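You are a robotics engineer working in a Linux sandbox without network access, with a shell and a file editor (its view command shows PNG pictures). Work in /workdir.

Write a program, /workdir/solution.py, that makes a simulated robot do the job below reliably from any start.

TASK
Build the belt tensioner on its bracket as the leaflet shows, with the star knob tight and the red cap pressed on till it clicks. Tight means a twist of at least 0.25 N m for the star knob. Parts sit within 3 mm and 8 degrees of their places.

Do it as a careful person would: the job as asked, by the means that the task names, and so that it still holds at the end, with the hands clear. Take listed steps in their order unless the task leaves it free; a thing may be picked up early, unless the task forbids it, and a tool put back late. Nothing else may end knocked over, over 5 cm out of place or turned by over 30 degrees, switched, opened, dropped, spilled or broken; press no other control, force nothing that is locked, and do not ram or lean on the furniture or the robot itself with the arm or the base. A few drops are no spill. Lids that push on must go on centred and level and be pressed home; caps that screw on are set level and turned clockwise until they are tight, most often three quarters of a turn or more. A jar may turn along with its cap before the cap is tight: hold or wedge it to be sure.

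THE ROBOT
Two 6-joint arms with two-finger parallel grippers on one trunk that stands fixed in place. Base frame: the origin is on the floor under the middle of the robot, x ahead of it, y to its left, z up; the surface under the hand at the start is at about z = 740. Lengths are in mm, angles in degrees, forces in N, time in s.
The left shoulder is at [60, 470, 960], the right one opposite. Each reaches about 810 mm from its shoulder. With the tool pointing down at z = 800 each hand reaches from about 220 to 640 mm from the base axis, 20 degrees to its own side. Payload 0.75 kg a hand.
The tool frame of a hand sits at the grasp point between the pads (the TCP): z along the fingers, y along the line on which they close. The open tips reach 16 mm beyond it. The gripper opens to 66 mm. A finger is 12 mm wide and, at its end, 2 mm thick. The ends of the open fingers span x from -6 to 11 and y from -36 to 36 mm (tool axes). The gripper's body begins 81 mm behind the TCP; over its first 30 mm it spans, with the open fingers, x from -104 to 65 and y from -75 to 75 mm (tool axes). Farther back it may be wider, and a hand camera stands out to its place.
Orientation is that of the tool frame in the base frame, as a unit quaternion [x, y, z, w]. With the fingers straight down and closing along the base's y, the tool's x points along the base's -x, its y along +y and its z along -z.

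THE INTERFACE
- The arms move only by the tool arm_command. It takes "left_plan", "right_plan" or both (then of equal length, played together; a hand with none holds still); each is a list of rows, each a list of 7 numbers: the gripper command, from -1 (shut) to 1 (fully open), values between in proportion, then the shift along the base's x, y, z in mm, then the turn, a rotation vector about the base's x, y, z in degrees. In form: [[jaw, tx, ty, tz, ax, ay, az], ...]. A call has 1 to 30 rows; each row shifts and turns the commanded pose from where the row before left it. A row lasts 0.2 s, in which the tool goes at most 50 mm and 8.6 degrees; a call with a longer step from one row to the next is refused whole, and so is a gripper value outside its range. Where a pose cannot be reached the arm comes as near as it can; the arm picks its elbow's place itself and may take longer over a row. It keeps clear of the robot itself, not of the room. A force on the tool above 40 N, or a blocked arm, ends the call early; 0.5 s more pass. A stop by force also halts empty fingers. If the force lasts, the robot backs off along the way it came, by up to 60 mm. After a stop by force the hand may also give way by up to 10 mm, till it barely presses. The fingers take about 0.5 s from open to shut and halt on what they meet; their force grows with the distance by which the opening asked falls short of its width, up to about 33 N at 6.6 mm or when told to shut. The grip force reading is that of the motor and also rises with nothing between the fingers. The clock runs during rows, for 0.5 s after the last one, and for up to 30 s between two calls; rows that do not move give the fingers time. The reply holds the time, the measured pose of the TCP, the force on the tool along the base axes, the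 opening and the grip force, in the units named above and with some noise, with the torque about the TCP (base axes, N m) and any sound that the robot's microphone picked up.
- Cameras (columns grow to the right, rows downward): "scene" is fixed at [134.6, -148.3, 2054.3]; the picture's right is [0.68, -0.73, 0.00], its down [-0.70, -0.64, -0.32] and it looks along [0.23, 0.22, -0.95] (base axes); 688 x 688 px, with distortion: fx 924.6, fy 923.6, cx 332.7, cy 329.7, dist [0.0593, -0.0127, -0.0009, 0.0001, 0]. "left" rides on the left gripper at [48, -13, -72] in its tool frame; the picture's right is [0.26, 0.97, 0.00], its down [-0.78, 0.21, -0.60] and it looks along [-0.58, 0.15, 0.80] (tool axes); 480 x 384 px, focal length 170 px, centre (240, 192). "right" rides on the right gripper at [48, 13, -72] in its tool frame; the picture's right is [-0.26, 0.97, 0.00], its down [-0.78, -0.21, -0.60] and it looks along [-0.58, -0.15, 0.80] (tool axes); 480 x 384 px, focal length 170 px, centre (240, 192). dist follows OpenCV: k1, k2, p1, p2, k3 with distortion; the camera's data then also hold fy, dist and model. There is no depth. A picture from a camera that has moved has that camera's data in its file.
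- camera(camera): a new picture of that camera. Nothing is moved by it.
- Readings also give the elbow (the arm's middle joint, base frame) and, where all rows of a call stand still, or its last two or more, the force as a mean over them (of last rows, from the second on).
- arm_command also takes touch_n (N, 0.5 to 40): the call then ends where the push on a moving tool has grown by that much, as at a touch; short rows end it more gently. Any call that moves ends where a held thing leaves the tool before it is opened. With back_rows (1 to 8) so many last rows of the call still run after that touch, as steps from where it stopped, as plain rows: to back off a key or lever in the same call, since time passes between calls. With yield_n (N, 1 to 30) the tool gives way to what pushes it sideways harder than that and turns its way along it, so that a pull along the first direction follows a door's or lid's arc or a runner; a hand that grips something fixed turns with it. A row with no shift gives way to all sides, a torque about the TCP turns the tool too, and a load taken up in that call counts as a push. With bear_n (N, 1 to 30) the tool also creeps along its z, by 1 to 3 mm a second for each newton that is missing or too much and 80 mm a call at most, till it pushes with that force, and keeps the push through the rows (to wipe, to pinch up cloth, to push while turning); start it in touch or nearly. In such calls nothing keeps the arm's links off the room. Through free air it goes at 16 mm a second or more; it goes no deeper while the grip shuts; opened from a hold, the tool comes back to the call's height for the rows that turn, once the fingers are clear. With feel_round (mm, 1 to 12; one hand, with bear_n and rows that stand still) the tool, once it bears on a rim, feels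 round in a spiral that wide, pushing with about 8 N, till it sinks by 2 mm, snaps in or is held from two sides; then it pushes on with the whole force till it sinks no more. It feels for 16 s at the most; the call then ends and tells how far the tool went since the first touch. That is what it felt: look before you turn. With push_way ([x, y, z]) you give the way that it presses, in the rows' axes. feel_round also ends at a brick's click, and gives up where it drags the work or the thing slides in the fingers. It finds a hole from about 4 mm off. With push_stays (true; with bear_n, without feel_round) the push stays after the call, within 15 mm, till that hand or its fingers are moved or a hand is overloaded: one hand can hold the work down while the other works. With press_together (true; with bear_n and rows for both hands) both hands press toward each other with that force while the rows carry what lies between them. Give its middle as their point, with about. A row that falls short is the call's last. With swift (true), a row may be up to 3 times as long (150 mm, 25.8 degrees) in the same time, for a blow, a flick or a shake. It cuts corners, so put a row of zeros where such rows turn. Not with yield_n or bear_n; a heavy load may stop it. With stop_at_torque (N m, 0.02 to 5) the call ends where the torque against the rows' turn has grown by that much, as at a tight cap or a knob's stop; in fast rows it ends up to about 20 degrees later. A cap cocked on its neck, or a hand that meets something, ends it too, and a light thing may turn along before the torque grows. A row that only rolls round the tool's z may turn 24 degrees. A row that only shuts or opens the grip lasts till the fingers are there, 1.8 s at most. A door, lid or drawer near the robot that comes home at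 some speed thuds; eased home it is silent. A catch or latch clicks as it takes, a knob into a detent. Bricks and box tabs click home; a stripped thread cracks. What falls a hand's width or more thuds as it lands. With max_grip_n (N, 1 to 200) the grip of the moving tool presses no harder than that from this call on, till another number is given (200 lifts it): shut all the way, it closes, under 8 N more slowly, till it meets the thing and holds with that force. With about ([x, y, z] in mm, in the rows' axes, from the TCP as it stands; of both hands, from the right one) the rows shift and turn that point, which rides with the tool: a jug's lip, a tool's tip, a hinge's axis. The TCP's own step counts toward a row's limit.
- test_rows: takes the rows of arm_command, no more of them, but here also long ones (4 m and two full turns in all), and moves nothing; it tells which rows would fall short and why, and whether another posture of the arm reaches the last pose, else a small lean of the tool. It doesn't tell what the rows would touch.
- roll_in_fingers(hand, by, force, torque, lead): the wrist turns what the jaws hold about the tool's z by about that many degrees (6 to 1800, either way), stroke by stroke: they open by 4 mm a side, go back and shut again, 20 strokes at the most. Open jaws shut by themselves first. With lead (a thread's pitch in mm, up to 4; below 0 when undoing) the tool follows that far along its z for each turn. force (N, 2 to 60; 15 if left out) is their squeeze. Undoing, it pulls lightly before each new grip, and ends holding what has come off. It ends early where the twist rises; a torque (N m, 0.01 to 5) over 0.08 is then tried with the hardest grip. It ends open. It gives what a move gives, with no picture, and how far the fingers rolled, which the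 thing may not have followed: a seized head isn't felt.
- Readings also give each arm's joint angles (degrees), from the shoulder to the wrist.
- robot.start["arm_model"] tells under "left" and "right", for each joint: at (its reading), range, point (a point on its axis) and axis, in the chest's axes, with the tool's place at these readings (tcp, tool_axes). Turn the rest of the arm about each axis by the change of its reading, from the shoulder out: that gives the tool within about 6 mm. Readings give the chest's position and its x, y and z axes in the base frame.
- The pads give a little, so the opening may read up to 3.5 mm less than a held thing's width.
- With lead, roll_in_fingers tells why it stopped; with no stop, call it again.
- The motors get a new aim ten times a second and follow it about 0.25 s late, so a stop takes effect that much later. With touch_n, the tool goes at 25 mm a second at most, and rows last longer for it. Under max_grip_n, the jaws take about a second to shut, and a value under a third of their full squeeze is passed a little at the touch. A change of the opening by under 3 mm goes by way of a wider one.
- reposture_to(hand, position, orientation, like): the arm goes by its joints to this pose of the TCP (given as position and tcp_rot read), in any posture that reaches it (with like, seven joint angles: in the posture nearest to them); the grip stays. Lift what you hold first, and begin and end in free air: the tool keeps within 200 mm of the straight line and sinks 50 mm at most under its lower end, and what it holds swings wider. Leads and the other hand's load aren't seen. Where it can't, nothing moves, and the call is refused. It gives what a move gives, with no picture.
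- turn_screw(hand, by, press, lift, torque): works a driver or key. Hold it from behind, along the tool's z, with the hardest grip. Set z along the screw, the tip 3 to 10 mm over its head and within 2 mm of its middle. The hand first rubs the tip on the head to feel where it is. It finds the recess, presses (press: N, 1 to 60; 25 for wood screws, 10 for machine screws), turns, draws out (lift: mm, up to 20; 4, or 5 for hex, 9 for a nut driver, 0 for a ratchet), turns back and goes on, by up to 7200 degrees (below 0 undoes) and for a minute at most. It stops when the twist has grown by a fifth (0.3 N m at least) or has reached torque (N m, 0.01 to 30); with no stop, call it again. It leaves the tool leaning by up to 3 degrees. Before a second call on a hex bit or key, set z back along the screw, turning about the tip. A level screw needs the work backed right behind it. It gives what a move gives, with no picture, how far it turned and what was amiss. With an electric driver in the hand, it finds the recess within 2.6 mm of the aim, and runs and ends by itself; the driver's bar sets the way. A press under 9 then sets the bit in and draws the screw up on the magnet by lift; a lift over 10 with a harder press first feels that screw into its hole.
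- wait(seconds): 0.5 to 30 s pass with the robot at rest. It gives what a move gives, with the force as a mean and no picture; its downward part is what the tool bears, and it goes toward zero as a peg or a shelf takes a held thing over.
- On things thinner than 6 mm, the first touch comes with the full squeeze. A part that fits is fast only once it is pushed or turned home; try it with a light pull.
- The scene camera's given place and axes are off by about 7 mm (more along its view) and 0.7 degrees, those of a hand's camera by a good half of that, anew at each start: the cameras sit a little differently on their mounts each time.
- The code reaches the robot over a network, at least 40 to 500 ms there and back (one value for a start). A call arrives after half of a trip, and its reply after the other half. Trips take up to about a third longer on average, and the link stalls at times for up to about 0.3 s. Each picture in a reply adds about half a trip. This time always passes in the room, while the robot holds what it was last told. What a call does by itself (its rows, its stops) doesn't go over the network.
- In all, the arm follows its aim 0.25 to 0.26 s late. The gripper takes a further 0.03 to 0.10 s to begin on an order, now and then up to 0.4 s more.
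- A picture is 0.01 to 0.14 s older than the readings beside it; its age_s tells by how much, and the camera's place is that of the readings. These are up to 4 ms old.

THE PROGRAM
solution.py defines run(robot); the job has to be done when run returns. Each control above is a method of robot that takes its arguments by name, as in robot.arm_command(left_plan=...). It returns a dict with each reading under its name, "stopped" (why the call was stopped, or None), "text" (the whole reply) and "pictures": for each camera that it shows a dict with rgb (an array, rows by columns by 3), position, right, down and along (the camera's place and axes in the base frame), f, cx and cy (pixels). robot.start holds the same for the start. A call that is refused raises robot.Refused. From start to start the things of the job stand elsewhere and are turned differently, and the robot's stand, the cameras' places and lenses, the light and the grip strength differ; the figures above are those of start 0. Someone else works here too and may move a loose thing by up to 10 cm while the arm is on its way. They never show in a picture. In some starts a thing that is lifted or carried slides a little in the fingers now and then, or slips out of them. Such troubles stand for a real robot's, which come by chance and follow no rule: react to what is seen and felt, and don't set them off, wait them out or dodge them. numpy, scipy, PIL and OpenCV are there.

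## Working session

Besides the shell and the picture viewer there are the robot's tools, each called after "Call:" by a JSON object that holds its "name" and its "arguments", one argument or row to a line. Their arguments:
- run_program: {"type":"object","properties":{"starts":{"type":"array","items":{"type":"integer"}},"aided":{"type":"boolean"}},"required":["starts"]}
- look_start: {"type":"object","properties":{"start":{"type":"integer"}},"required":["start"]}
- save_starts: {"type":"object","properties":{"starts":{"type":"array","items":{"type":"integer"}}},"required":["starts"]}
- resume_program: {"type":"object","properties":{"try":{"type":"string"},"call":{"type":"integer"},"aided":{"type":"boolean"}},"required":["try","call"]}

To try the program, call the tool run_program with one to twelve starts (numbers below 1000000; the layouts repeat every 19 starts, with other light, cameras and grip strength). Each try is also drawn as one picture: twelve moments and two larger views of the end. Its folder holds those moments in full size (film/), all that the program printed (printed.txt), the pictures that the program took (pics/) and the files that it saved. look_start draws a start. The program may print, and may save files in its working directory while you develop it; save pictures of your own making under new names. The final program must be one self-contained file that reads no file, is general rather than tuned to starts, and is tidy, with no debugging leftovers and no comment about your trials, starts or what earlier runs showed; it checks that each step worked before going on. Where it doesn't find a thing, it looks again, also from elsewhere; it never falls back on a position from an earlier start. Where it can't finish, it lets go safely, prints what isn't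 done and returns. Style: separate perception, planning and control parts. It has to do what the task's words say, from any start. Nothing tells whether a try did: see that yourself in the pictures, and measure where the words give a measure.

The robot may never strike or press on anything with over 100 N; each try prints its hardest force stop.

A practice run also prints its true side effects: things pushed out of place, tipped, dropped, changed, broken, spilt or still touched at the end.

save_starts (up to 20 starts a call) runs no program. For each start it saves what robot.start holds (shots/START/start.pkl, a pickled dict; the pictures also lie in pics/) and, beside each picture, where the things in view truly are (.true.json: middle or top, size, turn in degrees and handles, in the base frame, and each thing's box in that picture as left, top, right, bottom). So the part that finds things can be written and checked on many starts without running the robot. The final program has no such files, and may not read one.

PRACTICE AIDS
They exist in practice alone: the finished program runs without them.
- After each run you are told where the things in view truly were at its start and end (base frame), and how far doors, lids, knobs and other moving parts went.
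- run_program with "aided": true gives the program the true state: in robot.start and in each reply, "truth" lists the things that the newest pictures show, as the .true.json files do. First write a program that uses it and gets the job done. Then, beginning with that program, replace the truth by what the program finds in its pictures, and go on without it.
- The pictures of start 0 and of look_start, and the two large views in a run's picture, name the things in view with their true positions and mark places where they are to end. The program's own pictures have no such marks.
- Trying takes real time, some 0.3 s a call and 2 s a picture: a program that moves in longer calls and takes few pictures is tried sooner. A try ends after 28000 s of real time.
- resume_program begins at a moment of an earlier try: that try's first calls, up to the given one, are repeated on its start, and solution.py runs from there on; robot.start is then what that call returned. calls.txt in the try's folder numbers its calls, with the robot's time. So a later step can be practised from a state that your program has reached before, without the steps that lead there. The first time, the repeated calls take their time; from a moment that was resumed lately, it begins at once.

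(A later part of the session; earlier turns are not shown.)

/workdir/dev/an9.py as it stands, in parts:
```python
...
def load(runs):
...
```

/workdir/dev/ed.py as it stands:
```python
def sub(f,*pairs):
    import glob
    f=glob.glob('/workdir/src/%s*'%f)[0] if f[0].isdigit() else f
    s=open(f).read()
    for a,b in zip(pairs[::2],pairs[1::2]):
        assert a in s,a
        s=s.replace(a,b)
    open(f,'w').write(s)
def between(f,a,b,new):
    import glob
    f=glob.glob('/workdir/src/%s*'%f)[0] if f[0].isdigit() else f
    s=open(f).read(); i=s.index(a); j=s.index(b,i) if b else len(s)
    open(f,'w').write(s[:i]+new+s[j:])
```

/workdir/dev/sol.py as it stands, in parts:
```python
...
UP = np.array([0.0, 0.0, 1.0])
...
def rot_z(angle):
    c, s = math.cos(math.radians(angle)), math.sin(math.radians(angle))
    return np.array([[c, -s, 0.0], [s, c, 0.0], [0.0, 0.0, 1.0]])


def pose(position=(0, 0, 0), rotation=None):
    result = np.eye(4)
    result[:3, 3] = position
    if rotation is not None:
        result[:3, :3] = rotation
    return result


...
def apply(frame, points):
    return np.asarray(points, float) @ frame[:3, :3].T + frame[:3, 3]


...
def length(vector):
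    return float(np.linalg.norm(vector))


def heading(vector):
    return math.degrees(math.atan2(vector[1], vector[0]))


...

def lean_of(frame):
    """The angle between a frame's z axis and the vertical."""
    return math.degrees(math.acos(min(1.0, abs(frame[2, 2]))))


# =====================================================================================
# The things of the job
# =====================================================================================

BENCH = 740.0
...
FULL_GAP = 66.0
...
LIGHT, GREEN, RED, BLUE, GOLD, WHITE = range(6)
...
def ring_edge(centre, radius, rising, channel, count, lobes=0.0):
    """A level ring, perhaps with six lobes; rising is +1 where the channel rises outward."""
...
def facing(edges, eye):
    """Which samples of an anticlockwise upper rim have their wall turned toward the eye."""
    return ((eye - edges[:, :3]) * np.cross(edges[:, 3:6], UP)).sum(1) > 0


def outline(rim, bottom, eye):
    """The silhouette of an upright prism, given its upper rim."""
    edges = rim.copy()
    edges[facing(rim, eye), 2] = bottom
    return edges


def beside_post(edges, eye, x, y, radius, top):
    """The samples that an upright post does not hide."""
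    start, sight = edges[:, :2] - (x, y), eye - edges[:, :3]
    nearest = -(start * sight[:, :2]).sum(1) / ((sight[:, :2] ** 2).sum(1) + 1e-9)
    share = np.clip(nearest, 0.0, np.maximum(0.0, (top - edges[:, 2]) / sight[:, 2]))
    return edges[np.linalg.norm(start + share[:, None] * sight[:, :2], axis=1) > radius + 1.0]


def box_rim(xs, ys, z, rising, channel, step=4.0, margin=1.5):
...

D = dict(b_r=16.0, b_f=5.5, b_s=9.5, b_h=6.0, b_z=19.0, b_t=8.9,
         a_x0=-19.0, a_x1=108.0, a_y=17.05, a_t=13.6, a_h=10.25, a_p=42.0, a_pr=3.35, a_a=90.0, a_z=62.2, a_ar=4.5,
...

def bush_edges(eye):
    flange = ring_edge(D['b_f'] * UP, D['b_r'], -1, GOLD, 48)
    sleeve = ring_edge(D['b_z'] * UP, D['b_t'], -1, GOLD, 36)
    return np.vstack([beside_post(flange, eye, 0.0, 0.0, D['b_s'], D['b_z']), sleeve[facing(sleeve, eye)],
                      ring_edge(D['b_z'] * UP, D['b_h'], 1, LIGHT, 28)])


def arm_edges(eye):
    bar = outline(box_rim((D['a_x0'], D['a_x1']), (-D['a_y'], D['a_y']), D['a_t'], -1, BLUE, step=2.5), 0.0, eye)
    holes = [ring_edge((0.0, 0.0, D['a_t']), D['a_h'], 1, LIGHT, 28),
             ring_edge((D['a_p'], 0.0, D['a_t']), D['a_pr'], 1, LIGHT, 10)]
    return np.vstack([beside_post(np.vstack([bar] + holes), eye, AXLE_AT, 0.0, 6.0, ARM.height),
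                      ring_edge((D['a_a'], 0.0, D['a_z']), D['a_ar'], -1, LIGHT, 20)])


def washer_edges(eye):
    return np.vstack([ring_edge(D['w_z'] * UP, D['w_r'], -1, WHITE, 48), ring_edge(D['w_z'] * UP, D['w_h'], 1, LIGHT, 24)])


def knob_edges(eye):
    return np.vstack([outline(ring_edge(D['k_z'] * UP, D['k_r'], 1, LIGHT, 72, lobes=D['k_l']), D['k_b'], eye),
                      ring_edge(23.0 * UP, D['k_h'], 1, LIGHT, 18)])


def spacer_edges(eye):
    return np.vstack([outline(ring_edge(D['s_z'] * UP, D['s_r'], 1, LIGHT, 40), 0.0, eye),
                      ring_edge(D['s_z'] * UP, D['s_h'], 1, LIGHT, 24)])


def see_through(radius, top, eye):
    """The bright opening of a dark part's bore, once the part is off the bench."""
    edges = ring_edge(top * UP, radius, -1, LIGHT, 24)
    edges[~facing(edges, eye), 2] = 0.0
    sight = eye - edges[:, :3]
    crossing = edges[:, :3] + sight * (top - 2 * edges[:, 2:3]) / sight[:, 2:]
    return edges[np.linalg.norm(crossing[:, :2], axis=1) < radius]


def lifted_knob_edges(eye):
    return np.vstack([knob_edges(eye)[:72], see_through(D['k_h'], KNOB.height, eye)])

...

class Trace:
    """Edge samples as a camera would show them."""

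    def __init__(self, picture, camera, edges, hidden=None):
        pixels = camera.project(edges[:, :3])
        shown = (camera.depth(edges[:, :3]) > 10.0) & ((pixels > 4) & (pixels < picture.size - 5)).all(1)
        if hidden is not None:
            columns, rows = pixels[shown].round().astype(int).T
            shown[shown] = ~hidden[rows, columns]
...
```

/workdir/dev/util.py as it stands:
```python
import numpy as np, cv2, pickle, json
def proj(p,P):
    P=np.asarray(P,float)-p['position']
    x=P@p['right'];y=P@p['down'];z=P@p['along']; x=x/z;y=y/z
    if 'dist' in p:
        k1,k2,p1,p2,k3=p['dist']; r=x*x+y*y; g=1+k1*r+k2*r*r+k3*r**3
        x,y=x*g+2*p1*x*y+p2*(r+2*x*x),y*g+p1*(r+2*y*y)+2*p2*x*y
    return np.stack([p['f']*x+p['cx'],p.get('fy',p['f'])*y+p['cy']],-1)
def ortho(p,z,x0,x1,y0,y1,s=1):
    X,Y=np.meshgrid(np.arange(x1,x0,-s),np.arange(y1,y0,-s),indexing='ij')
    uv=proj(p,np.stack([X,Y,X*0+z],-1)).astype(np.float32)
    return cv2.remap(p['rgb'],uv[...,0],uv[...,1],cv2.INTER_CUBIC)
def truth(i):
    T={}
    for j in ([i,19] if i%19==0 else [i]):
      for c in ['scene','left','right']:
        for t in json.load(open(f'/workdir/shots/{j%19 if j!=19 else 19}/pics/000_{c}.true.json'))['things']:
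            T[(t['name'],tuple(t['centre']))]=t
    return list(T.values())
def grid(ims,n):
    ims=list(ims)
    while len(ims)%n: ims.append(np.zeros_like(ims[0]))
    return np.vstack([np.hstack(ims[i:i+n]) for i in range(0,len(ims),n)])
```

```bash
cd /workdir && cat dev/build.py dev/hook.py dev/p.sh dev/show.py dev/ed.py; ls dev runs shots
```

```text
"""build.py [--final] [--resume RUN CALL] [extra files]"""
import glob,sys,re,pickle,base64,zlib
def source(): return '\n\n'.join(open(f).read() for f in sorted(glob.glob('/workdir/src/*.py')))
if __name__=='__main__':
    s=source(); a=sys.argv[1:]; hook=open('/workdir/dev/hook.py').read()
    open('/workdir/dev/sol.py','w').write(s+'\n\n'+hook)
    if a[:1]==['--final']:
        s=''.join(l for l in s.splitlines(True) if not re.match(r'\s*(note|snapshot)\(',l))
    else:
        s+='\n\n'+hook
        if a[:1]==['--resume']:
            run=glob.glob(f'/workdir/runs/{int(a[1]):03d}_*')[0]; n=int(a[2]); a=a[3:]
            s+=f'\nFIRST_CALL = {n}\nSTATE = {base64.b64encode(zlib.compress(pickle.load(open(run+"/log.pkl","rb"))["snaps"][n]))!r}\n'
        for extra in a: s+='\n\n'+open(extra).read()
    compile(s,'solution.py','exec'); open('/workdir/solution.py','w').write(s)
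# ---- development hook
import pickle, io, base64, time, traceback, zlib
np.set_printoptions(linewidth=200, suppress=True, precision=2)
LOG = []; FITS = []
class ROBOT: n = 0; truth = None; t0 = 0
class Proxy:
    def __init__(s, r): s.r = r; s.start = r.start; s.Refused = r.Refused; s.n = globals().get('FIRST_CALL', 0); s.t0 = time.time(); s.truth = None; s.last = r.start
    def __getattr__(s, name):
        def call(**k):
            o = getattr(s.r, name)(**k); s.n += 1
            H = {h.name: dict(command=h.command.copy(), aim=h.aim.copy(), drag=h.drag.copy(), pressing=h.pressing, errors=h.calibration.errors.copy()) for h in JOB.hands} if 'JOB' in globals() else {}
            LOG.append((s.n, name, k, o, H))
            if 'truth' in o: s.truth = o['truth']
            if 'left_position' in o: s.last = o
            ex = {a: b for a, b in o.items() if not a.startswith(('left_', 'right_', 'chest', 'text', 'truth', 'pict', 'time_s', 'taken')) and 'allow' not in a and b is not None}
            if ex: print('  !', s.n, name, ex)
            return o
        return call
class _P(pickle.Pickler):
    def persistent_id(s, o):
        if isinstance(o, Proxy): return ('robot', '')
        if isinstance(o, Kind): return ('kind', o.name)
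        if isinstance(o, type) and o.__module__ == Kind.__module__ and globals().get(o.__name__) is o: return ('class', o.__name__)
class _U(pickle.Unpickler):
    def persistent_load(s, p):
        return ROBOT if p[0] == 'robot' else globals()[p[1]] if p[0] == 'class' else [k for k in EDGES_OF if k.name == p[1]][0]
def freeze(o):
    f = io.BytesIO(); _P(f).dump(o); return f.getvalue()
def thaw(b): return _U(io.BytesIO(b)).load()
SNAPS = {}
def snapshot(tag):
    SNAPS[ROBOT.n] = freeze(JOB); print(f'== call {ROBOT.n} real {time.time() - ROBOT.t0:.0f}s: {tag}')
def note(*a): print(f'[{ROBOT.n}]', *[round(x, 2) if isinstance(x, float) else x for x in a])
def truth_of(name):
    return [(t['centre'], t['foot_top_z'], t['yaw'], t['tilt']) for t in (ROBOT.truth or []) if t['name'] == name]
_refine = EdgeFit.refine
def _logged(s, *a, **k):
    _refine(s, *a, **k); tr = s._trace(s.unknowns, s.hidden); off, ok = tr.search(2) if len(tr.points) else (np.zeros(0), np.zeros(0, bool)); c = s.view(s.unknowns)
    FITS.append(dict(n=ROBOT.n, model=s.model.__name__, pixels=tr.pixels, off=off, ok=ok, matched=s.matched, shown=s.shown, hidden=np.packbits(s.hidden), view=c.frame, focal=c.focal, centre=c.centre, camera=s.picture.camera.frame, sd=np.sqrt(np.diag(s.covariance))))
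    return s
EdgeFit.refine = _logged
def run(robot):
    global ROBOT, JOB
    ROBOT = Proxy(robot); LOG.append((ROBOT.n, 'start', {}, robot.start, {}))
    try:
        JOB = thaw(zlib.decompress(base64.b64decode(STATE))) if 'STATE' in globals() else Job(ROBOT)
        globals().get('experiment', Job.run)(JOB)
    except Exception:
        traceback.print_exc(file=__import__('sys').stdout)
    finally:
        snapshot('end'); pickle.dump(dict(log=LOG, fits=FITS, snaps=SNAPS), open('log.pkl', 'wb'))
    if globals().get('QUIET', True): print(' ' * 3000)
#!/bin/bash
# p.sh RUN : print log compactly
cat /workdir/runs/$(printf %03d $1)_*/printed.txt | sed 's/array//g; s/np.float64//g; s/  */ /g; s/\[ /[/g; s/ \]/]/g' | cut -c1-${2:-170} | grep -v '^ *$' | grep -v '^ [~^]'
"""show.py RUN [calls...] [z=3] [half=70] [n=4] [raw=1]: pictures with fit overlays"""
import sys,glob; sys.path.insert(0,'/workdir/dev')
from util import *
opt=dict(z=3,half=75,n=4,raw=0,cx=240,cy=170); items=[]; run=None
for a in sys.argv[1:]:
    if '=' in a: k,v=a.split('='); opt[k]=int(v)
    elif run is None or a[0]=='r': run=int(a.lstrip('r'))
    else: items.append((run,int(a)))
Ls={}; ims=[]; z=opt['z']; h=opt['half']
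for run,n in items:
    if run not in Ls: Ls[run]=pickle.load(open(glob.glob(f'runs/{run:03d}_*')[0]+'/log.pkl','rb'))
    L=Ls[run]; o=[l for l in L['log'] if l[0]==n][0][3]; rgb=list(o['pictures'].values())[0]['rgb']
    im=cv2.resize(rgb[:,:,::-1],None,fx=z,fy=z,interpolation=cv2.INTER_CUBIC); txt=f'{run}:{n}'
    for f in L['fits']:
        if f['n']!=n: continue
        txt+=f" {f['model'][:3]} {f['matched']}/{f['shown']}"
        if opt['raw']: continue
        for p,o,k in zip(f['pixels'],f['off'],f['ok']): cv2.circle(im,tuple(int(v) for v in np.round((p+.5)*z-.5)),1,(255,0,255) if k and abs(o)<.8 else (0,0,255) if k else (0,255,255),-1)
    if h: im=im[max(0,opt['cy']-h)*z:(opt['cy']+h)*z,max(0,opt['cx']-h)*z:(opt['cx']+h)*z].copy()
    cv2.putText(im,txt,(3,14),0,.5,(0,0,0),3);cv2.putText(im,txt,(3,14),0,.5,(0,255,255)); ims.append(im)
cv2.imwrite('view/a.png',grid(ims,min(opt['n'],len(ims))))
def sub(f,*pairs):
    import glob
    f=glob.glob('/workdir/src/%s*'%f)[0] if f[0].isdigit() else f
    s=open(f).read()
    for a,b in zip(pairs[::2],pairs[1::2]):
        assert a in s,a
        s=s.replace(a,b)
    open(f,'w').write(s)
def between(f,a,b,new):
    import glob
    f=glob.glob('/workdir/src/%s*'%f)[0] if f[0].isdigit() else f
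    s=open(f).read(); i=s.index(a); j=s.index(b,i) if b else len(s)
    open(f,'w').write(s[:i]+new+s[j:])
dev:
an1.py
an10.py
an2.py
an3.py
an4.py
an5.py
an6.py
an7.py
an8.py
an9.py
build.py
cal_bracket.py
cal_finger.py
cal_kin.py
dims.py
dims2.py
ed.py
fit0.py
hook.py
p.sh
poses.pkl
probe_lib.py
show.py
sol.py
test_plan.py
test_scene.py
util.py
x1.py
x2.py
x3.py

runs:
002_start5
003_start0
004_start0
004_start9
005_start1
006_start1
007_start2
007_start9
008_start9
009_start1
010_start10
011_start10
012_start10
013_start10
014_start10
015_start10
016_start10
017_start10
018_start10
019_start10
020_start10
021_start10
022_start10
023_start10
024_start10
025_start10
026_start10

shots:
0
1
10
11
12
13
14
15
16
17
18
19
2
3
4
5
6
7
8
9
```

View /workdir/start0/pics/000_scene.png

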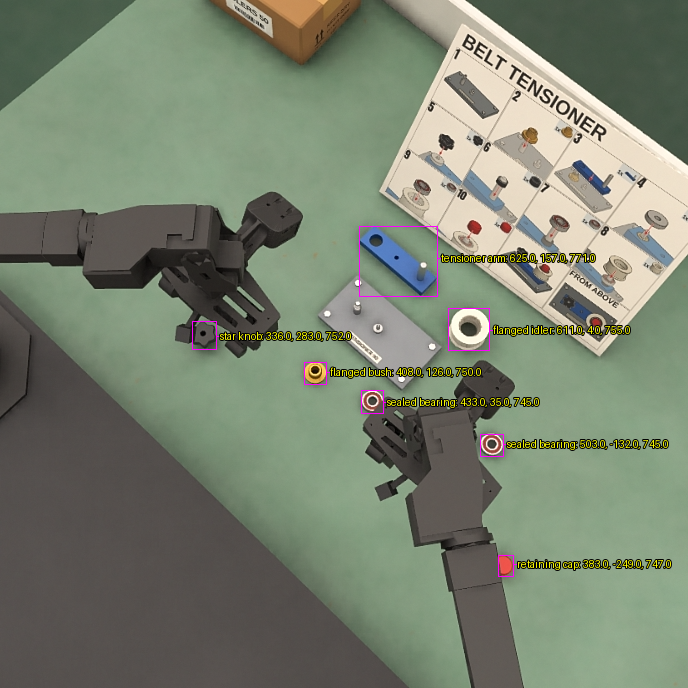

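```bash
cd /workdir && cat dev/test_plan.py dev/test_scene.py dev/util.py dev/dims2.py; cat dev/x3.py; ls runs/026_start10 runs/026_start10/film | head -40; cat shots/0/pics/*scene.true.json | head -c 2500
```

```text
import sys,time; sys.path.insert(0,'/workdir/dev')
import sol
from sol import *
from util import *
class R: pass
KN={k.name:k for k in EDGES_OF}
for i in map(int,sys.argv[1:]):
    r=R(); r.start=pickle.load(open(f'shots/{i}/start.pkl','rb')); job=Job(r)
    v=PlanView(Picture(r.start['pictures']['scene'])); b=v.bracket()
    if b is None: print(i,'no bracket'); continue
    P=v.parts(b); T=truth(i)
    for t in T:
        F=pose(t['centre'][:2]+[740],rot_z(t['yaw'])); k=KN[t['name']]
        job.bench.loose.append(Part(k,F@pose((-44.5 if k is ARM else 0,0,0))))
    d=np.median([p.position-q.position for p in P for q in job.bench.loose if q.kind is p.kind and length(p.position-q.position)<50],axis=0)
    job.bench.bracket=shifted(b,-d); print(i,job.bench.bracket[:3,3],end=' ')
    for step in STEPS:
        c=[p for p in job.bench.loose if p.kind is step.kind]; G=job.place_of(step)
        if not c: job.bench.mounted.append(Part(step.kind,G)); continue
        p=c[0]; print('|',step.kind.name.split()[-1][:3],end=' ')
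        for n in range(3):
            t=time.time(); tr=plan_transfer(job.hands,job.bench,p,G,step.entry+18-step.seat); t=time.time()-t
            if tr is None: print('NONE',end=' '); break
            for h in job.hands: h.at_work=h is tr.grip.hand
            print(f'{tr.grip.hand.name[0]}{tr.grip.lean}:{tr.cost:.1f}'+(f'({t:.0f}s)' if t>2 else ''),end=' '); p.frame=tr.goal
            if tr.goal[2,3]>741: break
        p.frame=G; job.bench.loose.remove(p); job.bench.mounted.append(p)
    print()
import sys,time; sys.path.insert(0,'/workdir/dev')
from sol import *
from util import *
ims=[]
for i in range(20):
    o=pickle.load(open(f'shots/{i}/start.pkl','rb')); t=time.time(); v=PlanView(Picture(o['pictures']['scene'])); b=v.bracket()
    P=v.parts(b if b is not None else pose((0,0,0))); T=truth(i); vis=[x for x in json.load(open(f'shots/{i}/pics/000_scene.true.json'))['things'] if 'box' in x]
    s=''; used=[]
    for p in P:
        m=[x for x in T if x['name']==p.kind.name and length(p.middle[:2]-x['centre'][:2])<35]
        if m: used.append(m[0]['centre']); s+=' %s%s'%(p.kind.name.split()[-1][:3],np.round(p.middle[:2]-m[0]['centre'][:2]).astype(int).tolist())+('y%d'%wrapped(heading(p.frame[:3,0])-m[0]['yaw']) if p.kind is ARM else '')
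        else: s+=' FALSE:%s%s'%(p.kind.name,np.round(p.middle[:2]))
    print(i,None if b is None else np.round(b[:2,3]),s.replace(', ',','),'MISS',[x['name'].split()[-1] for x in vis if x['centre'] not in used],'%.1f'%(time.time()-t))
    im=np.zeros(v.red.shape+(3,),np.uint8)
    for m,c in((v.green,(0,120,0)),(v.grey,(128,128,128)),(v.white,(255,255,255)),(v.red,(0,0,255)),(v.gold,(0,200,255)),(v.blue,(255,0,0))): im[m]=c
    ims.append(cv2.resize(im[::-1,::-1],None,fx=.45,fy=.45,interpolation=cv2.INTER_AREA))
cv2.imwrite('view/a.png',grid(ims,4))
import numpy as np, cv2, pickle, json
def proj(p,P):
    P=np.asarray(P,float)-p['position']
    x=P@p['right'];y=P@p['down'];z=P@p['along']; x=x/z;y=y/z
    if 'dist' in p:
        k1,k2,p1,p2,k3=p['dist']; r=x*x+y*y; g=1+k1*r+k2*r*r+k3*r**3
        x,y=x*g+2*p1*x*y+p2*(r+2*x*x),y*g+p1*(r+2*y*y)+2*p2*x*y
    return np.stack([p['f']*x+p['cx'],p.get('fy',p['f'])*y+p['cy']],-1)
def ortho(p,z,x0,x1,y0,y1,s=1):
    X,Y=np.meshgrid(np.arange(x1,x0,-s),np.arange(y1,y0,-s),indexing='ij')
    uv=proj(p,np.stack([X,Y,X*0+z],-1)).astype(np.float32)
    return cv2.remap(p['rgb'],uv[...,0],uv[...,1],cv2.INTER_CUBIC)
def truth(i):
    T={}
    for j in ([i,19] if i%19==0 else [i]):
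      for c in ['scene','left','right']:
        for t in json.load(open(f'/workdir/shots/{j%19 if j!=19 else 19}/pics/000_{c}.true.json'))['things']:
            T[(t['name'],tuple(t['centre']))]=t
    return list(T.values())
def grid(ims,n):
    ims=list(ims)
    while len(ims)%n: ims.append(np.zeros_like(ims[0]))
    return np.vstack([np.hstack(ims[i:i+n]) for i in range(0,len(ims),n)])
"""dims2.py kind keys run:call,call run:call ..."""
from dims import *
import glob
kind=globals()[sys.argv[1]]; keys=sys.argv[2].split(','); V=[]
for g,a in enumerate(sys.argv[3:]):
    run,calls=a.split(':'); L=pickle.load(open(glob.glob(f'runs/{int(run):03d}_*')[0]+'/log.pkl','rb'))
    for n in map(int,calls.split(',')):
        o=[l for l in L['log'] if l[0]==n][0][3]; pic=Picture(list(o['pictures'].values())[0]); f=[f for f in L['fits'] if f['n']==n and f['model']==EDGES_OF[kind].__name__][-1]
        pic.camera=Camera(f['camera'],f['focal'],f['centre']); V.append((g,pic,np.unpackbits(f['hidden']).reshape(384,480)>0,f['camera']@inverse(f['view'])))
ims=[]
for v,F in zip(V,fit_dims(kind,V,keys,[10,10,10,.2,.2,5 if kind.symmetry else .01],[.15,.15,.15,.05,.05,.05])):
    f=EdgeFit(v[1],v[2],EDGES_OF[kind],lambda x:replace(v[1].camera,frame=inverse(nudged(F,x))@v[1].camera.frame),np.eye(6)*1e-4).refine()
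    ims.append(draw(f,4,50) if kind is not ARM else draw(f,2,100))
cv2.imwrite('view/a.png',grid(ims,4))
def experiment(job):
    hand=job.hands[0]
    hand.queue_line(shifted(hand.tool,90*UP)); hand.send()
    c0=hand.command.copy(); j0=hand.joints.copy()
    step=np.array([.06,.25,.15,.2,.2,.2])
    for k in list(range(1,13))+list(range(11,-5,-1))+list(range(-3,9))+[8,8,8]:
        hand._queue_command(c0+k*step,46); r=hand.send()
        print(k,'cmd',k*step,'j',hand.joints-j0,'e',k*step-hand.joints+j0,r['left_force'])
runs/026_start10:
calls.txt
film
film.png
log.pkl
pics
printed.txt
solution.py

runs/026_start10/film:
00_236s.png
01_236s.png
02_249s.png
03_249s.png
04_249s.png
05_263s.png
06_263s.png
07_277s.png
08_277s.png
09_277s.png
10_284s.png
11_284s.png
{"time_s": 0.0, "things": [{"name": "flanged bush", "centre": [408.0, 126.0, 750.0], "size": [32.0, 32.0, 19.0], "yaw": 137.0, "tilt": 0, "foot_top_z": [740.0, 759.0], "box": [304, 362, 326, 384]}, {"name": "tensioner arm", "centre": [625.0, 157.0, 771.0], "size": [127.0, 34.0, 63.0], "yaw": -90.0, "tilt": 0, "foot_top_z": [740.0, 803.0], "box": [359, 226, 437, 296]}, {"name": "axle spacer", "centre": [456.0, -21.0, 745.0], "size": [19.0, 19.0, 10.0], "yaw": -93.0, "tilt": 0, "foot_top_z": [740.0, 750.0]}, {"name": "sealed bearing", "centre": [433.0, 35.0, 745.0], "size": [32.0, 32.0, 10.0], "yaw": -161.0, "tilt": 0, "foot_top_z": [740.0, 750.0], "box": [361, 390, 383, 413]}, {"name": "flanged idler", "centre": [611.0, 4.0, 755.0], "size": [56.0, 56.0, 30.0], "yaw": -109.0, "tilt": 0, "foot_top_z": [740.0, 770.0], "box": [448, 308, 489, 350]}, {"name": "sealed bearing", "centre": [503.0, -132.0, 745.0], "size": [32.0, 32.0, 10.0], "yaw": 87.0, "tilt": 0, "foot_top_z": [740.0, 750.0], "box": [480, 434, 503, 456]},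 {"name": "star knob", "centre": [336.0, 283.0, 752.0], "size": [37.0, 37.0, 23.0], "yaw": 171.0, "tilt": 0, "foot_top_z": [740.0, 763.0], "box": [192, 321, 216, 349]}, {"name": "retaining cap", "centre": [383.0, -249.0, 747.0], "size": [26.0, 26.0, 15.0], "yaw": 125.0, "tilt": 0, "foot_top_z": [740.0, 755.0], "box": [498, 555, 513, 576]}]}
```

```bash
cd /workdir && for r in 016 019 020 025 026; do echo "=== $r"; sed -n '/^STATE/,$p' runs/${r}_start10/solution.py | tail -n +2 | cut -c1-220; done
```

```text
=== 016


def experiment(job):
    hand=job.hands[0]
    axis=job.bench.bracket[:3,3].copy()
    def tr():
        hand.look(); note(truth_of('star knob'))
    inward=heading(hand.linkage.shoulder-axis)
    z=781.5+17
    def T(a,dz=0): return tool_at(np.r_[axis[:2],z+dz],-20,inward+a,5)
    def show(tag,a):
        L=ROBOT.last
        note(tag, 'tool', difference(hand.tool@pose(PINCH-5*UP),T(a)@pose(PINCH-5*UP)), 'gap',hand.gap,'F',L['left_force'],'M',L['left_moment'],L['time_s'])
    for k in range(14):
        z-=0.4
        if k:
            hand.queue_gap(48,1)
            for a in np.linspace(-60,60,17)[1:]: hand.queue(hand.calibration.joints(T(a)))
            hand.send()
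            snapshot('stroke')
        hand.queue_gap(0,1)
        for a in np.linspace(60,-60,17)[1:]: hand.queue(hand.calibration.joints(T(a)))
        r=hand.send(stop_at_torque=0.4); show('turned',-60)
        tr()
        if r['stopped']: print(r['text']); break
=== 019


def experiment(job):
    hand=job.hands[0]
    axis=job.bench.bracket[:3,3].copy()
    def tr():
        hand.look(); return truth_of('star knob')[0][1:3],[t[2] for t in truth_of('clamp washer')]
    inward=heading(hand.linkage.shoulder-axis)
    z=777.8+7
    def T(a,dz=0,lean=-3): return tool_at(np.r_[axis[:2],z+dz],lean,inward+a,5)
    def show(tag,a):
        L=ROBOT.last
        note(tag, 'tool', difference(hand.tool@pose(PINCH-5*UP),T(a)@pose(PINCH-5*UP)), 'gap',hand.gap,'M',L['left_moment'],tr())
    hand.queue_line(T(60,15,-20)); hand.queue_line(T(0,15,-20)); hand.queue_line(T(0,15)); hand.queue_line(T(100,15)); hand.send()
    hand.settle(T(100),1.0,pace=5); print(hand.joints); show('open',100)
    hand.queue_gap(0,1); hand.queue(hand.joints); hand.pressing=True
    for a0 in [50,20]+list(range(6,-100,-8)):
        hand.queue_line(T(a0)); hand.send(); show(a0,a0)
=== 020


def experiment(job):
    hand=job.hands[0]
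    axis=job.bench.bracket[:3,3].copy()
    def tr():
        hand.look(); return truth_of('star knob')[0][1:3],[t[2] for t in truth_of('clamp washer')]
    inward=heading(hand.linkage.shoulder-axis)
    z=777.8+15
    def T(a,dz=0,lean=-3): return tool_at(np.r_[axis[:2],z+dz],lean,inward+a,5)
    def show(tag,a):
        L=ROBOT.last
        note(tag, 'tool', difference(hand.tool@pose(PINCH-5*UP),T(a)@pose(PINCH-5*UP)), 'gap',hand.gap,'M',L['left_moment'],tr())
    hand.queue_line(T(60,15,-20)); hand.queue_line(T(0,15,-20)); hand.queue_line(T(0,15)); hand.queue_line(T(100,15)); hand.send()
    hand.settle(T(100),1.0,pace=5); print(hand.joints); show('open',100)
    hand.queue_gap(0,1); hand.queue(hand.joints); hand.pressing=True
    for a0 in [85,70]+list(range(60,-70,-8)):
        hand.queue_line(T(a0)); hand.send(); show(a0,a0)
=== 025


def experiment(job):
    hand=job.hands[0]; part=hand.held; goal=job.place_of(STEPS[3])
    level = shifted(hand.tool, np.r_[goal[:2, 3], 0.0] - part.position)
    def go(x,y,z,a=0,look=False,pace=3):
        hand.queue_line(shifted(nudged(level,np.r_[0,0,0,0,0,a],goal[:3,3]),np.array([x,y,z])),pace); hand.pressing=True; r=hand.send()
        if look: hand.look()
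        note((x,y,z,a),part.position-np.r_[goal[:2,3],0],r['left_force'],truth_of('star knob') if look else '')
    go(0,0,789); go(0,0,778,look=True); go(0,5,778); go(0,-5,778); go(0,0,778); go(0,0,794,look=True)
    go(0,2.5,789); go(0,2.5,778,look=True); go(0,2.5,794)
    go(0,-4,789); go(0,-4,778,look=True); go(0,-4,794)
    go(0,0,790,25); go(0,0,778,25); go(0,0,778,-5,True); go(0,0,794,-5,True); go(0,0,778,-5); go(0,0,778,-35); go(0,0,794,-35,True)
=== 026


def experiment(job):
    hand=job.hands[0]
    hand.queue_line(shifted(hand.tool,90*UP)); hand.send()
    c0=hand.command.copy(); j0=hand.joints.copy()
    step=np.array([.06,.25,.15,.2,.2,.2])
    for k in list(range(1,13))+list(range(11,-5,-1))+list(range(-3,9))+[8,8,8]:
        hand._queue_command(c0+k*step,46); r=hand.send()
        print(k,'cmd',k*step,'j',hand.joints-j0,'e',k*step-hand.joints+j0,r['left_force'])
```

```bash
cd /workdir && dev/p.sh 22 150 | head -90; head -5 runs/022_start10/calls.txt | cut -c1-200
```

```text
== call 206 real 3s: axle spacer
[206] plan axle spacer left 27 324 [521.88 3.12 769.] 0.24
[208] locate axle spacer 62 64 (([445.53, -14.66, 739.81]), ([-0.8 , -1.35, -0.19, -0.05, 0. , 0.])) [([444.0, -13.0, 745.0], [740.0, 750.0], -83.0, 0
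[208] plan axle spacer left 32 324 [521.88 3.12 769.] 0.26
[210] locate axle spacer 62 64 (([445.63, -14.4 , 739.42]), ([0.1 , 0.27, -0.38, -0.06, -0.05, -0.])) [([444.0, -13.0, 745.0], [740.0, 750.0], -83.0, 
[211] at grip [-0.52 1.03 -0.13 0.64 -0.02 -0.]
[212] closed 17.4 33.3 [0.37 0.41 -0.02 0.46 -0.36 -0.19]
[214] hold 44 44 [-0.04 0.83 -0.66 -0.41 -0.7 0.] [0.09 0.1 0.55 0.93 0.77 0.01]
[216] bracket True 93 93 [0.08 0.15 0.13 0.01 -0. -0.01]
[216] hold 44 44 [0.05 -0.15 -0.4 -0.86 -0.86 -0.] [0.07 0.11 0.56 0.99 0.69 0.01]
[216] arm 35 35 [0.01 0.21 0.01 0. -0. -0.75]
[218] bracket True 93 94 [0.2 0.06 -0.08 0.01 -0.03 -0.02]
[218] hold 44 44 [-0.01 0.06 -0.03 0.08 0.16 -0.] [0.07 0.11 0.55 1. 0.71 0.01]
[218] arm 40 40 [0.17 0.11 0. -0. -0. -0.16]
[218] off [0.57 -0.34 58.27 -0.29 0.06 -0.1]
== call 218 real 39s: aligned
[219] down 50.27 [-0.61 -2.31 51.83 -0.1 0.27 -0.29] [0.3, 0.9, 3.0]
[220] down 48.83 [-0.27 -0.32 45.85 0.03 0.15 -0.39] [7.8, -10.0, 0.3]
[221] down 37.85 [-0.1 -0.66 38.73 -0.33 0.19 -0.39] [0.3, -0.6, 2.8]
[222] down 24.73 [-0.15 -0.59 25.41 -0.36 0.3 -0.29] [0.6, 0.7, 2.7]
[223] down 11.41 [-0.28 -0.48 11.6 -0.44 0.32 -0.46] [0.1, -0.6, 2.0]
[224] down -2.4 [0.19 -0.24 -0.14 -0.31 0.07 -0.2] [-1.3, 0.8, 4.0]
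== call 224 real 67s: down
[227] seated 33 56 [0.2 -0.05 2.1 0.1 -0.17 -0.] [([519.0, 5.0, 775.0], [770.0, 780.0], -99.0, 0)]
== call 227 real 79s: sealed bearing
[227] plan sealed bearing left 27 156 [520.6 3.45 779.] 0.12
[229] locate sealed bearing 120 124 (([350.58, -55.86, 738.87]), ([-0.67, -2.11, -1.13, 0. , -0.01, 0.])) [([349.0, -54.0, 745.0], [740.0, 750.0], -8.
[229] plan sealed bearing left 27 108 [520.6 3.45 779.] 0.12
[232] locate sealed bearing 120 124 (([350.73, -55.67, 738.87]), ([0.15, 0.2 , -0. , -0.02, 0.01, 0.])) [([349.0, -54.0, 745.0], [740.0, 750.0], -8.0,
[235] at grip [1.24 0.58 -0.55 0.14 -0.04 0.07]
[236] closed 30.9 33.0 [1.44 0.98 -0.55 0.15 -0.02 0.14]
[238] hold 94 111 [1.7 -1.11 -0.45 -0.82 -0.5 0.] [0.13 0.09 0.3 1.27 1.43 0.01]
[240] bracket True 102 102 [-0.01 0.06 -0.1 0.02 -0.02 -0.03]
[240] hold 97 111 [0.09 -0.17 0.15 -1.1 -0.08 -0.] [0.12 0.11 0.3 1.31 1.43 0.01]
[240] arm 13 13 None
[242] bracket True 106 106 [-0.03 0.09 0.24 0.02 0.01 0.05]
[242] hold 101 111 [-0.09 0.06 0.05 -0.29 0.47 -0.] [0.11 0.1 0.28 1.31 1.39 0.01]
[242] arm 13 13 None
[242] off [-0.21 -2.02 46.54 -0.62 0.16 0.09]
== call 242 real 130s: aligned
[243] down 43.54 [0.6 -2. 44.98 -0.56 -0.14 0.25] [1.4, -1.3, 1.7]
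[244] down 41.98 [-0.8 -0.79 43.2 -0.21 0.21 0.2] [1.1, 0.5, 0.1]
[245] down 40.2 [-1.23 -1.12 39.85 -0.51 0.07 -0.05] [-2.3, 1.1, 1.5]
[246] down 31.85 [0.04 -0.05 32.85 -0.51 0.08 -0.07] [-6.0, 5.6, 1.6]
[247] down 18.85 [0.09 -0.07 20.61 -0.2 0.18 0.] [0.2, -0.3, 2.0]
[248] down 6.61 [-0.14 -0.33 9.14 -0.25 0.06 -0.16] [-2.3, 2.4, 2.9]
[249] down -4.5 [0.4 -0.59 0.85 -0.35 0.12 -0.2] [-2.5, 2.6, 6.8]
== call 249 real 158s: down
[252] seated 97 118 [-0.08 0.22 0.86 -1.44 -0.62 -0.] [([519.0, 5.0, 785.0], [780.0, 790.0], 10.0, 0), ([446.0, -105.0, 745.0], [740.0, 750.0], -38.0,
== call 252 real 170s: flanged idler
[252] plan flanged idler right 27 228 [520.6 3.45 779.] 0.37
[255] calibrate right True 1 [48.29 49.38 53.55 0. 57.07 -0.] [0.16 0.32 0.22 -0.22 -0.06 0.09] 116 117
[257] calibrate right True 2 [51.4 49.52 60.1 -13.78 47.49 -159.01] [-0.48 -0.29 0.82 0.47 -1.13 -0.66] 211 211
[260] calibrate right True 3 [46.36 39.51 62.93 5.12 60.3 156.85] [-0. 0.19 -0.47 0.4 0.65 -0.43] 166 166
[262] calibrate right True 4 [39.62 61.28 42.13 31.78 61.27 109.54] [0.04 0.22 -0.54 -0.56 0.46 0.39] 191 191
[262] [-0.66 0.19 -0.27 2.15 -2.86 2.83 0. -0.01 -0. 0. -0.28 0. 0.52 1.26 0.09 -0.52 0.1 -0.21 -0.49 0.31 0.08 -8.53 -3.73 0.22 -0.02 -0.12 0.08 -0.0
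[265] locate flanged idler 104 112 (([598.63, -98.71, 739.76]), ([0.57, -0.5 , -0.24, -0.03, -0. , 0.])) [([597.0, -97.0, 755.0], [740.0, 770.0], 65.0
[265] plan flanged idler right 27 192 [520.6 3.45 779.] 0.12
[267] locate flanged idler 103 112 (([598.57, -98.9 , 739.54]), ([-0.05, -0.19, -0.22, -0.01, -0. , 0.])) [([597.0, -97.0, 755.0], [740.0, 770.0], 65.
[270] at grip [-0.19 -0.18 -1.38 -0.09 -0. -0.28]
[271] closed 54.2 32.8 [-0.31 -0.09 -1.07 -0.1 -0.14 -0.16]
[273] hold 85 97 [-0.17 0.06 -0.04 0.37 -0.05 -0.] [0.06 0.06 0.14 0.69 0.61 0.01]
[275] bracket True 71 71 [-0.11 -0.1 -0.16 -0.05 0.01 0.02]
[275] hold 87 97 [-0.11 0.23 -0.01 0.55 0.34 0.] [0.06 0.07 0.13 0.72 0.66 0.01]
[275] arm 6 6 None
[277] bracket True 68 68 [0.02 0.14 0.05 0.04 -0. -0.02]
[277] hold 90 97 [-0.03 0.08 0. 0.22 0.06 0.] [0.06 0.07 0.13 0.69 0.63 0.01]
[277] arm 15 15 None
[277] off [1.21 1.05 48.43 0.5 -0.27 -0.04]
== call 277 real 269s: aligned
[278] down 45.43 [0.95 -0.55 47.34 0.32 -0.17 -0.43] [4.0, 4.5, 1.6]
[279] down 44.34 [0.65 -0.76 44.53 0.33 -0.17 -0.45] [4.3, 5.6, 0.5]
[280] down 36.53 [1.22 -1.7 34.47 0.15 -0.32 -0.54] [1.0, 1.6, 2.0]
[281] down 20.47 [-0.31 -1.8 16.46 -0.22 0.16 -0.18] [-1.7, -2.4, 1.5]
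[282] down 2.46 [-0.02 -0.03 -0.35 -0.11 0.2 -0.21] [-2.1, -1.3, 2.3]
== call 282 real 289s: down
[285] seated 106 112 [0.16 0.3 0.25 -0.12 -0.21 0.] [([519.0, 6.0, 795.0], [780.0, 810.0], 83.0, 0)]
== call 285 real 300s: sealed bearing
[285] plan sealed bearing right 27 240 [520.6 3.45 799.] 0.21
[287] locate sealed bearing 123 124 (([447.28, -106.68, 739.64]), ([0.41, -2.3 , -0.36, 0.01, 0. , 0.])) [([519.0, 5.0, 785.0], [780.0, 790.0], 10.0, 
[287] plan sealed bearing right 27 240 [520.6 3.45 799.] 0.22
[289] locate sealed bearing 124 124 (([447.1 , -106.78, 739.66]), ([-0.18, -0.1 , 0.02, 0.02, -0. , -0.])) [([519.0, 5.0, 785.0], [780.0, 790.0], 10.0
[292] at grip [-1.06 -0.19 -0.81 -0.6 0.1 0.09]
[293] closed 30.7 33.1 [-1.63 0.24 -0.61 -0.38 0.46 -0.1]
[295] hold 99 110 [0.04 0.23 -1.28 1.05 -0.8 -0.] [0.1 0.13 0.29 1.57 1.46 0.01]
[297] bracket True 147 147 [0.15 0.02 -0.16 -0.03 0.03 -0.01]
[297] hold 9 78 None [0.19 0.32 1.19 1.92 1.9 0.01]
Traceback (most recent call last):
 File "solution.py", line 1454, in run
 globals().get('experiment', Job.run)(JOB)
1 2.7 s arm_command
2 6.2 s arm_command
3 6.6 s camera
4 11.0 s arm_command
5 11.3 s camera
```

```bash
cd /workdir && cp -r src src_ctx3 && cat > src/20_things.py <<'EOF'
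# =====================================================================================
# The things of the job
# =====================================================================================

BENCH = 740.0
WORK_AREA = (190.0, 810.0, -620.0, 640.0)  # x from, x to, y from, y to

# The bracket's frame lies on the bench under the stud, square to the robot.
PLATE_X, PLATE_Y, PLATE_TOP = (-45.0, 45.0), (-130.0, 40.0), 10.0
STUD_TOP, PIN_TOP, COLLAR_TOP, AXLE_TOP = 43.8, 24.0, 15.5, 78.5
POST_RADIUS, THREAD_PITCH = 6.0, 1.25

# The tensioner arm's frame lies under its pivot hole, with x toward the axle.
ARM_X, ARM_THICKNESS, ARM_YAW = (-19.0, 108.0), 13.6, -90.0
PIN_AT, AXLE_AT = 42.0, 90.0


@dataclass(frozen=True)
class Handle:
    """Where the fingers take a part."""
    width: float
    floor: float  # how far the fingertips stay above the part's foot
    depth: float = 3.2  # how far up the fingers the middle of the grip lies
    at: float = 0.0  # its place along the part's x
    yaw_step: int = 12  # the turn from one way of taking it to the next

    @property
    def opening(self):
        return min(FULL_GAP, self.width + 18.0)


@dataclass(frozen=True)
class Kind:
    """A kind of part. Its frame lies in the middle of its foot."""
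    name: str
    radius: float
    height: float
    handle: Handle
    round: bool = True


BUSH = Kind("flanged bush", 16.0, 19.0, Handle(19.0, 8.0))
ARM = Kind("tensioner arm", 17.0, ARM_THICKNESS, Handle(34.0, 0.0, 4.5, 54.0, 180), False)
WASHER = Kind("clamp washer", 17.0, 8.0, Handle(34.0, 0.0))
KNOB = Kind("star knob", 19.0, 23.0, Handle(36.0, 10.0, 5.0, 0.0, 30), False)
SPACER = Kind("axle spacer", 9.5, 10.0, Handle(19.0, 0.0))
BEARING = Kind("sealed bearing", 16.0, 10.0, Handle(32.0, 1.2))
IDLER = Kind("flanged idler", 28.0, 30.0, Handle(56.0, 17.5, 10.0))
CAP = Kind("retaining cap", 13.0, 15.0, Handle(26.0, 3.5))
AXLE_HANDLE = Handle(2 * POST_RADIUS, 28.0, 7.0, AXLE_AT)


@dataclass(frozen=True)
class Step:
    """A part goes down a post; the heights are those of its foot over the bench."""
    kind: Kind
    entry: float
    seat: float
    fall: float = 0.0  # the last stretch, where the fingers cannot follow it

    @property
    def on_axle(self):
        return self.entry == AXLE_TOP


STEPS = (Step(BUSH, STUD_TOP, 10.0), Step(ARM, STUD_TOP, COLLAR_TOP), Step(WASHER, STUD_TOP, 29.5),
         Step(KNOB, STUD_TOP, 37.5), Step(SPACER, AXLE_TOP, 29.5), Step(BEARING, AXLE_TOP, 39.5),
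         Step(IDLER, AXLE_TOP, 39.5), Step(BEARING, AXLE_TOP, 59.5, 9.0), Step(CAP, AXLE_TOP, 69.5))


@dataclass(eq=False)
class Part:
    kind: Kind
    frame: np.ndarray

    @property
    def position(self):
        return self.frame[:3, 3]

    @property
    def middle(self):
        return apply(self.frame, (self.kind.handle.at, 0.0, self.kind.height / 2))

    def cylinders(self):
        """Cylinders (x, y, radius, top) in the part's frame that together enclose it."""
        if self.kind is not ARM:
            return [(0.0, 0.0, self.kind.radius, self.kind.height)]
        bar = [(x, 0.0, 20.0, ARM_THICKNESS) for x in np.linspace(-6.0, 95.0, 6)]
        return bar + [(AXLE_AT, 0.0, POST_RADIUS, AXLE_TOP - COLLAR_TOP)]

    def hulls(self):
        """One set of points in the base frame for each of the enclosing cylinders."""
        return [apply(self.frame, cylinder_points(*cylinder)) for cylinder in self.cylinders()]


def cylinder_points(x, y, radius, top, count=12):
    angles = np.linspace(0.0, 2 * math.pi, count, endpoint=False)
    ring = np.c_[x + radius * np.cos(angles), y + radius * np.sin(angles), np.zeros(count)]
    return np.vstack([ring, ring + top * UP])


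def hulls_of(parts):
    return [hull for part in parts for hull in part.hulls()]
EOF
cat > /tmp/e.py <<'EOF'
import sys; sys.path.insert(0,'/workdir/dev')
from ed import *
between('45','D = dict(','class Trace:','''def bush_edges(eye):
    flange = ring_edge(5.5 * UP, BUSH.radius, -1, GOLD, 48)
    sleeve = ring_edge(BUSH.height * UP, 8.9, -1, GOLD, 36)
    return np.vstack([beside_post(flange, eye, 0.0, 0.0, 9.5, BUSH.height), sleeve[facing(sleeve, eye)],
                      ring_edge(BUSH.height * UP, 6.0, 1, LIGHT, 28)])


def arm_edges(eye):
    bar = outline(box_rim(ARM_X, (-17.05, 17.05), ARM_THICKNESS, -1, BLUE, step=2.5), 0.0, eye)
    holes = [ring_edge((0.0, 0.0, ARM_THICKNESS), 10.25, 1, LIGHT, 28),
             ring_edge((PIN_AT, 0.0, ARM_THICKNESS), 3.35, 1, LIGHT, 10)]
    return np.vstack([beside_post(np.vstack([bar] + holes), eye, AXLE_AT, 0.0, POST_RADIUS, 63.0),
                      ring_edge((AXLE_AT, 0.0, 62.2), 4.5, -1, LIGHT, 20)])


def washer_edges(eye):
    return np.vstack([ring_edge(WASHER.height * UP, 16.3, -1, WHITE, 48),
                      ring_edge(WASHER.height * UP, 4.58, 1, LIGHT, 24)])


def knob_outline(eye):
    return outline(ring_edge(21.0 * UP, 17.6, 1, LIGHT, 72, lobes=1.85), 12.0, eye)


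def knob_edges(eye):
    return np.vstack([knob_outline(eye), ring_edge(KNOB.height * UP, 4.1, 1, LIGHT, 18)])


def spacer_outline(eye):
    return outline(ring_edge(SPACER.height * UP, SPACER.radius, 1, LIGHT, 40), 0.0, eye)


def spacer_edges(eye):
    return np.vstack([spacer_outline(eye), ring_edge(SPACER.height * UP, 6.4, 1, LIGHT, 24)])


def see_through(radius, top, eye):
    """The bright opening of a dark part's bore, once the part is off the bench."""
    edges = ring_edge(top * UP, radius, -1, LIGHT, 24)
    edges[~facing(edges, eye), 2] = 0.0
    sight = eye - edges[:, :3]
    crossing = edges[:, :3] + sight * (top - 2 * edges[:, 2:3]) / sight[:, 2:]
    return edges[np.linalg.norm(crossing[:, :2], axis=1) < radius]


def lifted_knob_edges(eye):
    return np.vstack([knob_outline(eye), see_through(4.1, KNOB.height, eye)])


def lifted_spacer_edges(eye):
    return np.vstack([spacer_outline(eye), see_through(6.4, SPACER.height, eye)])


def bearing_edges(eye):
    return np.vstack([ring_edge(10.0 * UP, 15.6, -1, WHITE, 36), ring_edge(10.6 * UP, 13.0, -1, RED, 36),
                      ring_edge(10.6 * UP, 9.0, 1, RED, 28), ring_edge(10.0 * UP, 6.35, 1, LIGHT, 24)])


def idler_edges(eye):
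    return np.vstack([ring_edge(IDLER.height * UP, IDLER.radius, -1, WHITE, 64),
                      ring_edge(IDLER.height * UP, 16.3, 1, LIGHT, 48)])


def cap_edges(eye):
    return outline(ring_edge(14.0 * UP, 12.7, -1, RED, 56), 0.0, eye)


EDGES_OF = {BUSH: bush_edges, ARM: arm_edges, WASHER: washer_edges, KNOB: knob_edges,
            SPACER: spacer_edges, BEARING: bearing_edges, IDLER: idler_edges, CAP: cap_edges}
LIFTED_EDGES_OF = {**EDGES_OF, KNOB: lifted_knob_edges, SPACER: lifted_spacer_edges}
MOUNTED_EDGES_OF = {**EDGES_OF, KNOB: knob_outline, SPACER: spacer_outline}


''')
sub('10','''def heading(vector):''','''def apart(point, other):
    """The distance between two points as seen from above."""
    return length(np.subtract(point[:2], other[:2]))


def heading(vector):''','''def lean_of(frame):
    """The angle between a frame's z axis and the vertical."""
    return math.degrees(math.acos(min(1.0, abs(frame[2, 2]))))
''','''def lean_of(frame):
    """The angle between a frame's z axis and the vertical."""
    return math.degrees(math.acos(min(1.0, abs(frame[2, 2]))))


def levelled(frame, z):
    """The frame set upright at the height z."""
    return pose((frame[0, 3], frame[1, 3], z), rot_z(heading(frame[:3, 0])))
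''')
EOF
python3 /tmp/e.py
cat > /tmp/leaf.py <<'EOF'
import sys; sys.path.insert(0,'/workdir/dev')
from util import *
import glob
ims=[]
for i in (0,2,9):
    o=pickle.load(open(f'shots/{i}/start.pkl','rb'))
    ims+= [o['pictures'][c]['rgb'][:,:,::-1] for c in ('left','right')]
cv2.imwrite('view/a.png',grid(ims,3))
EOF
python3 /tmp/leaf.py
```

```text
(no output)
```

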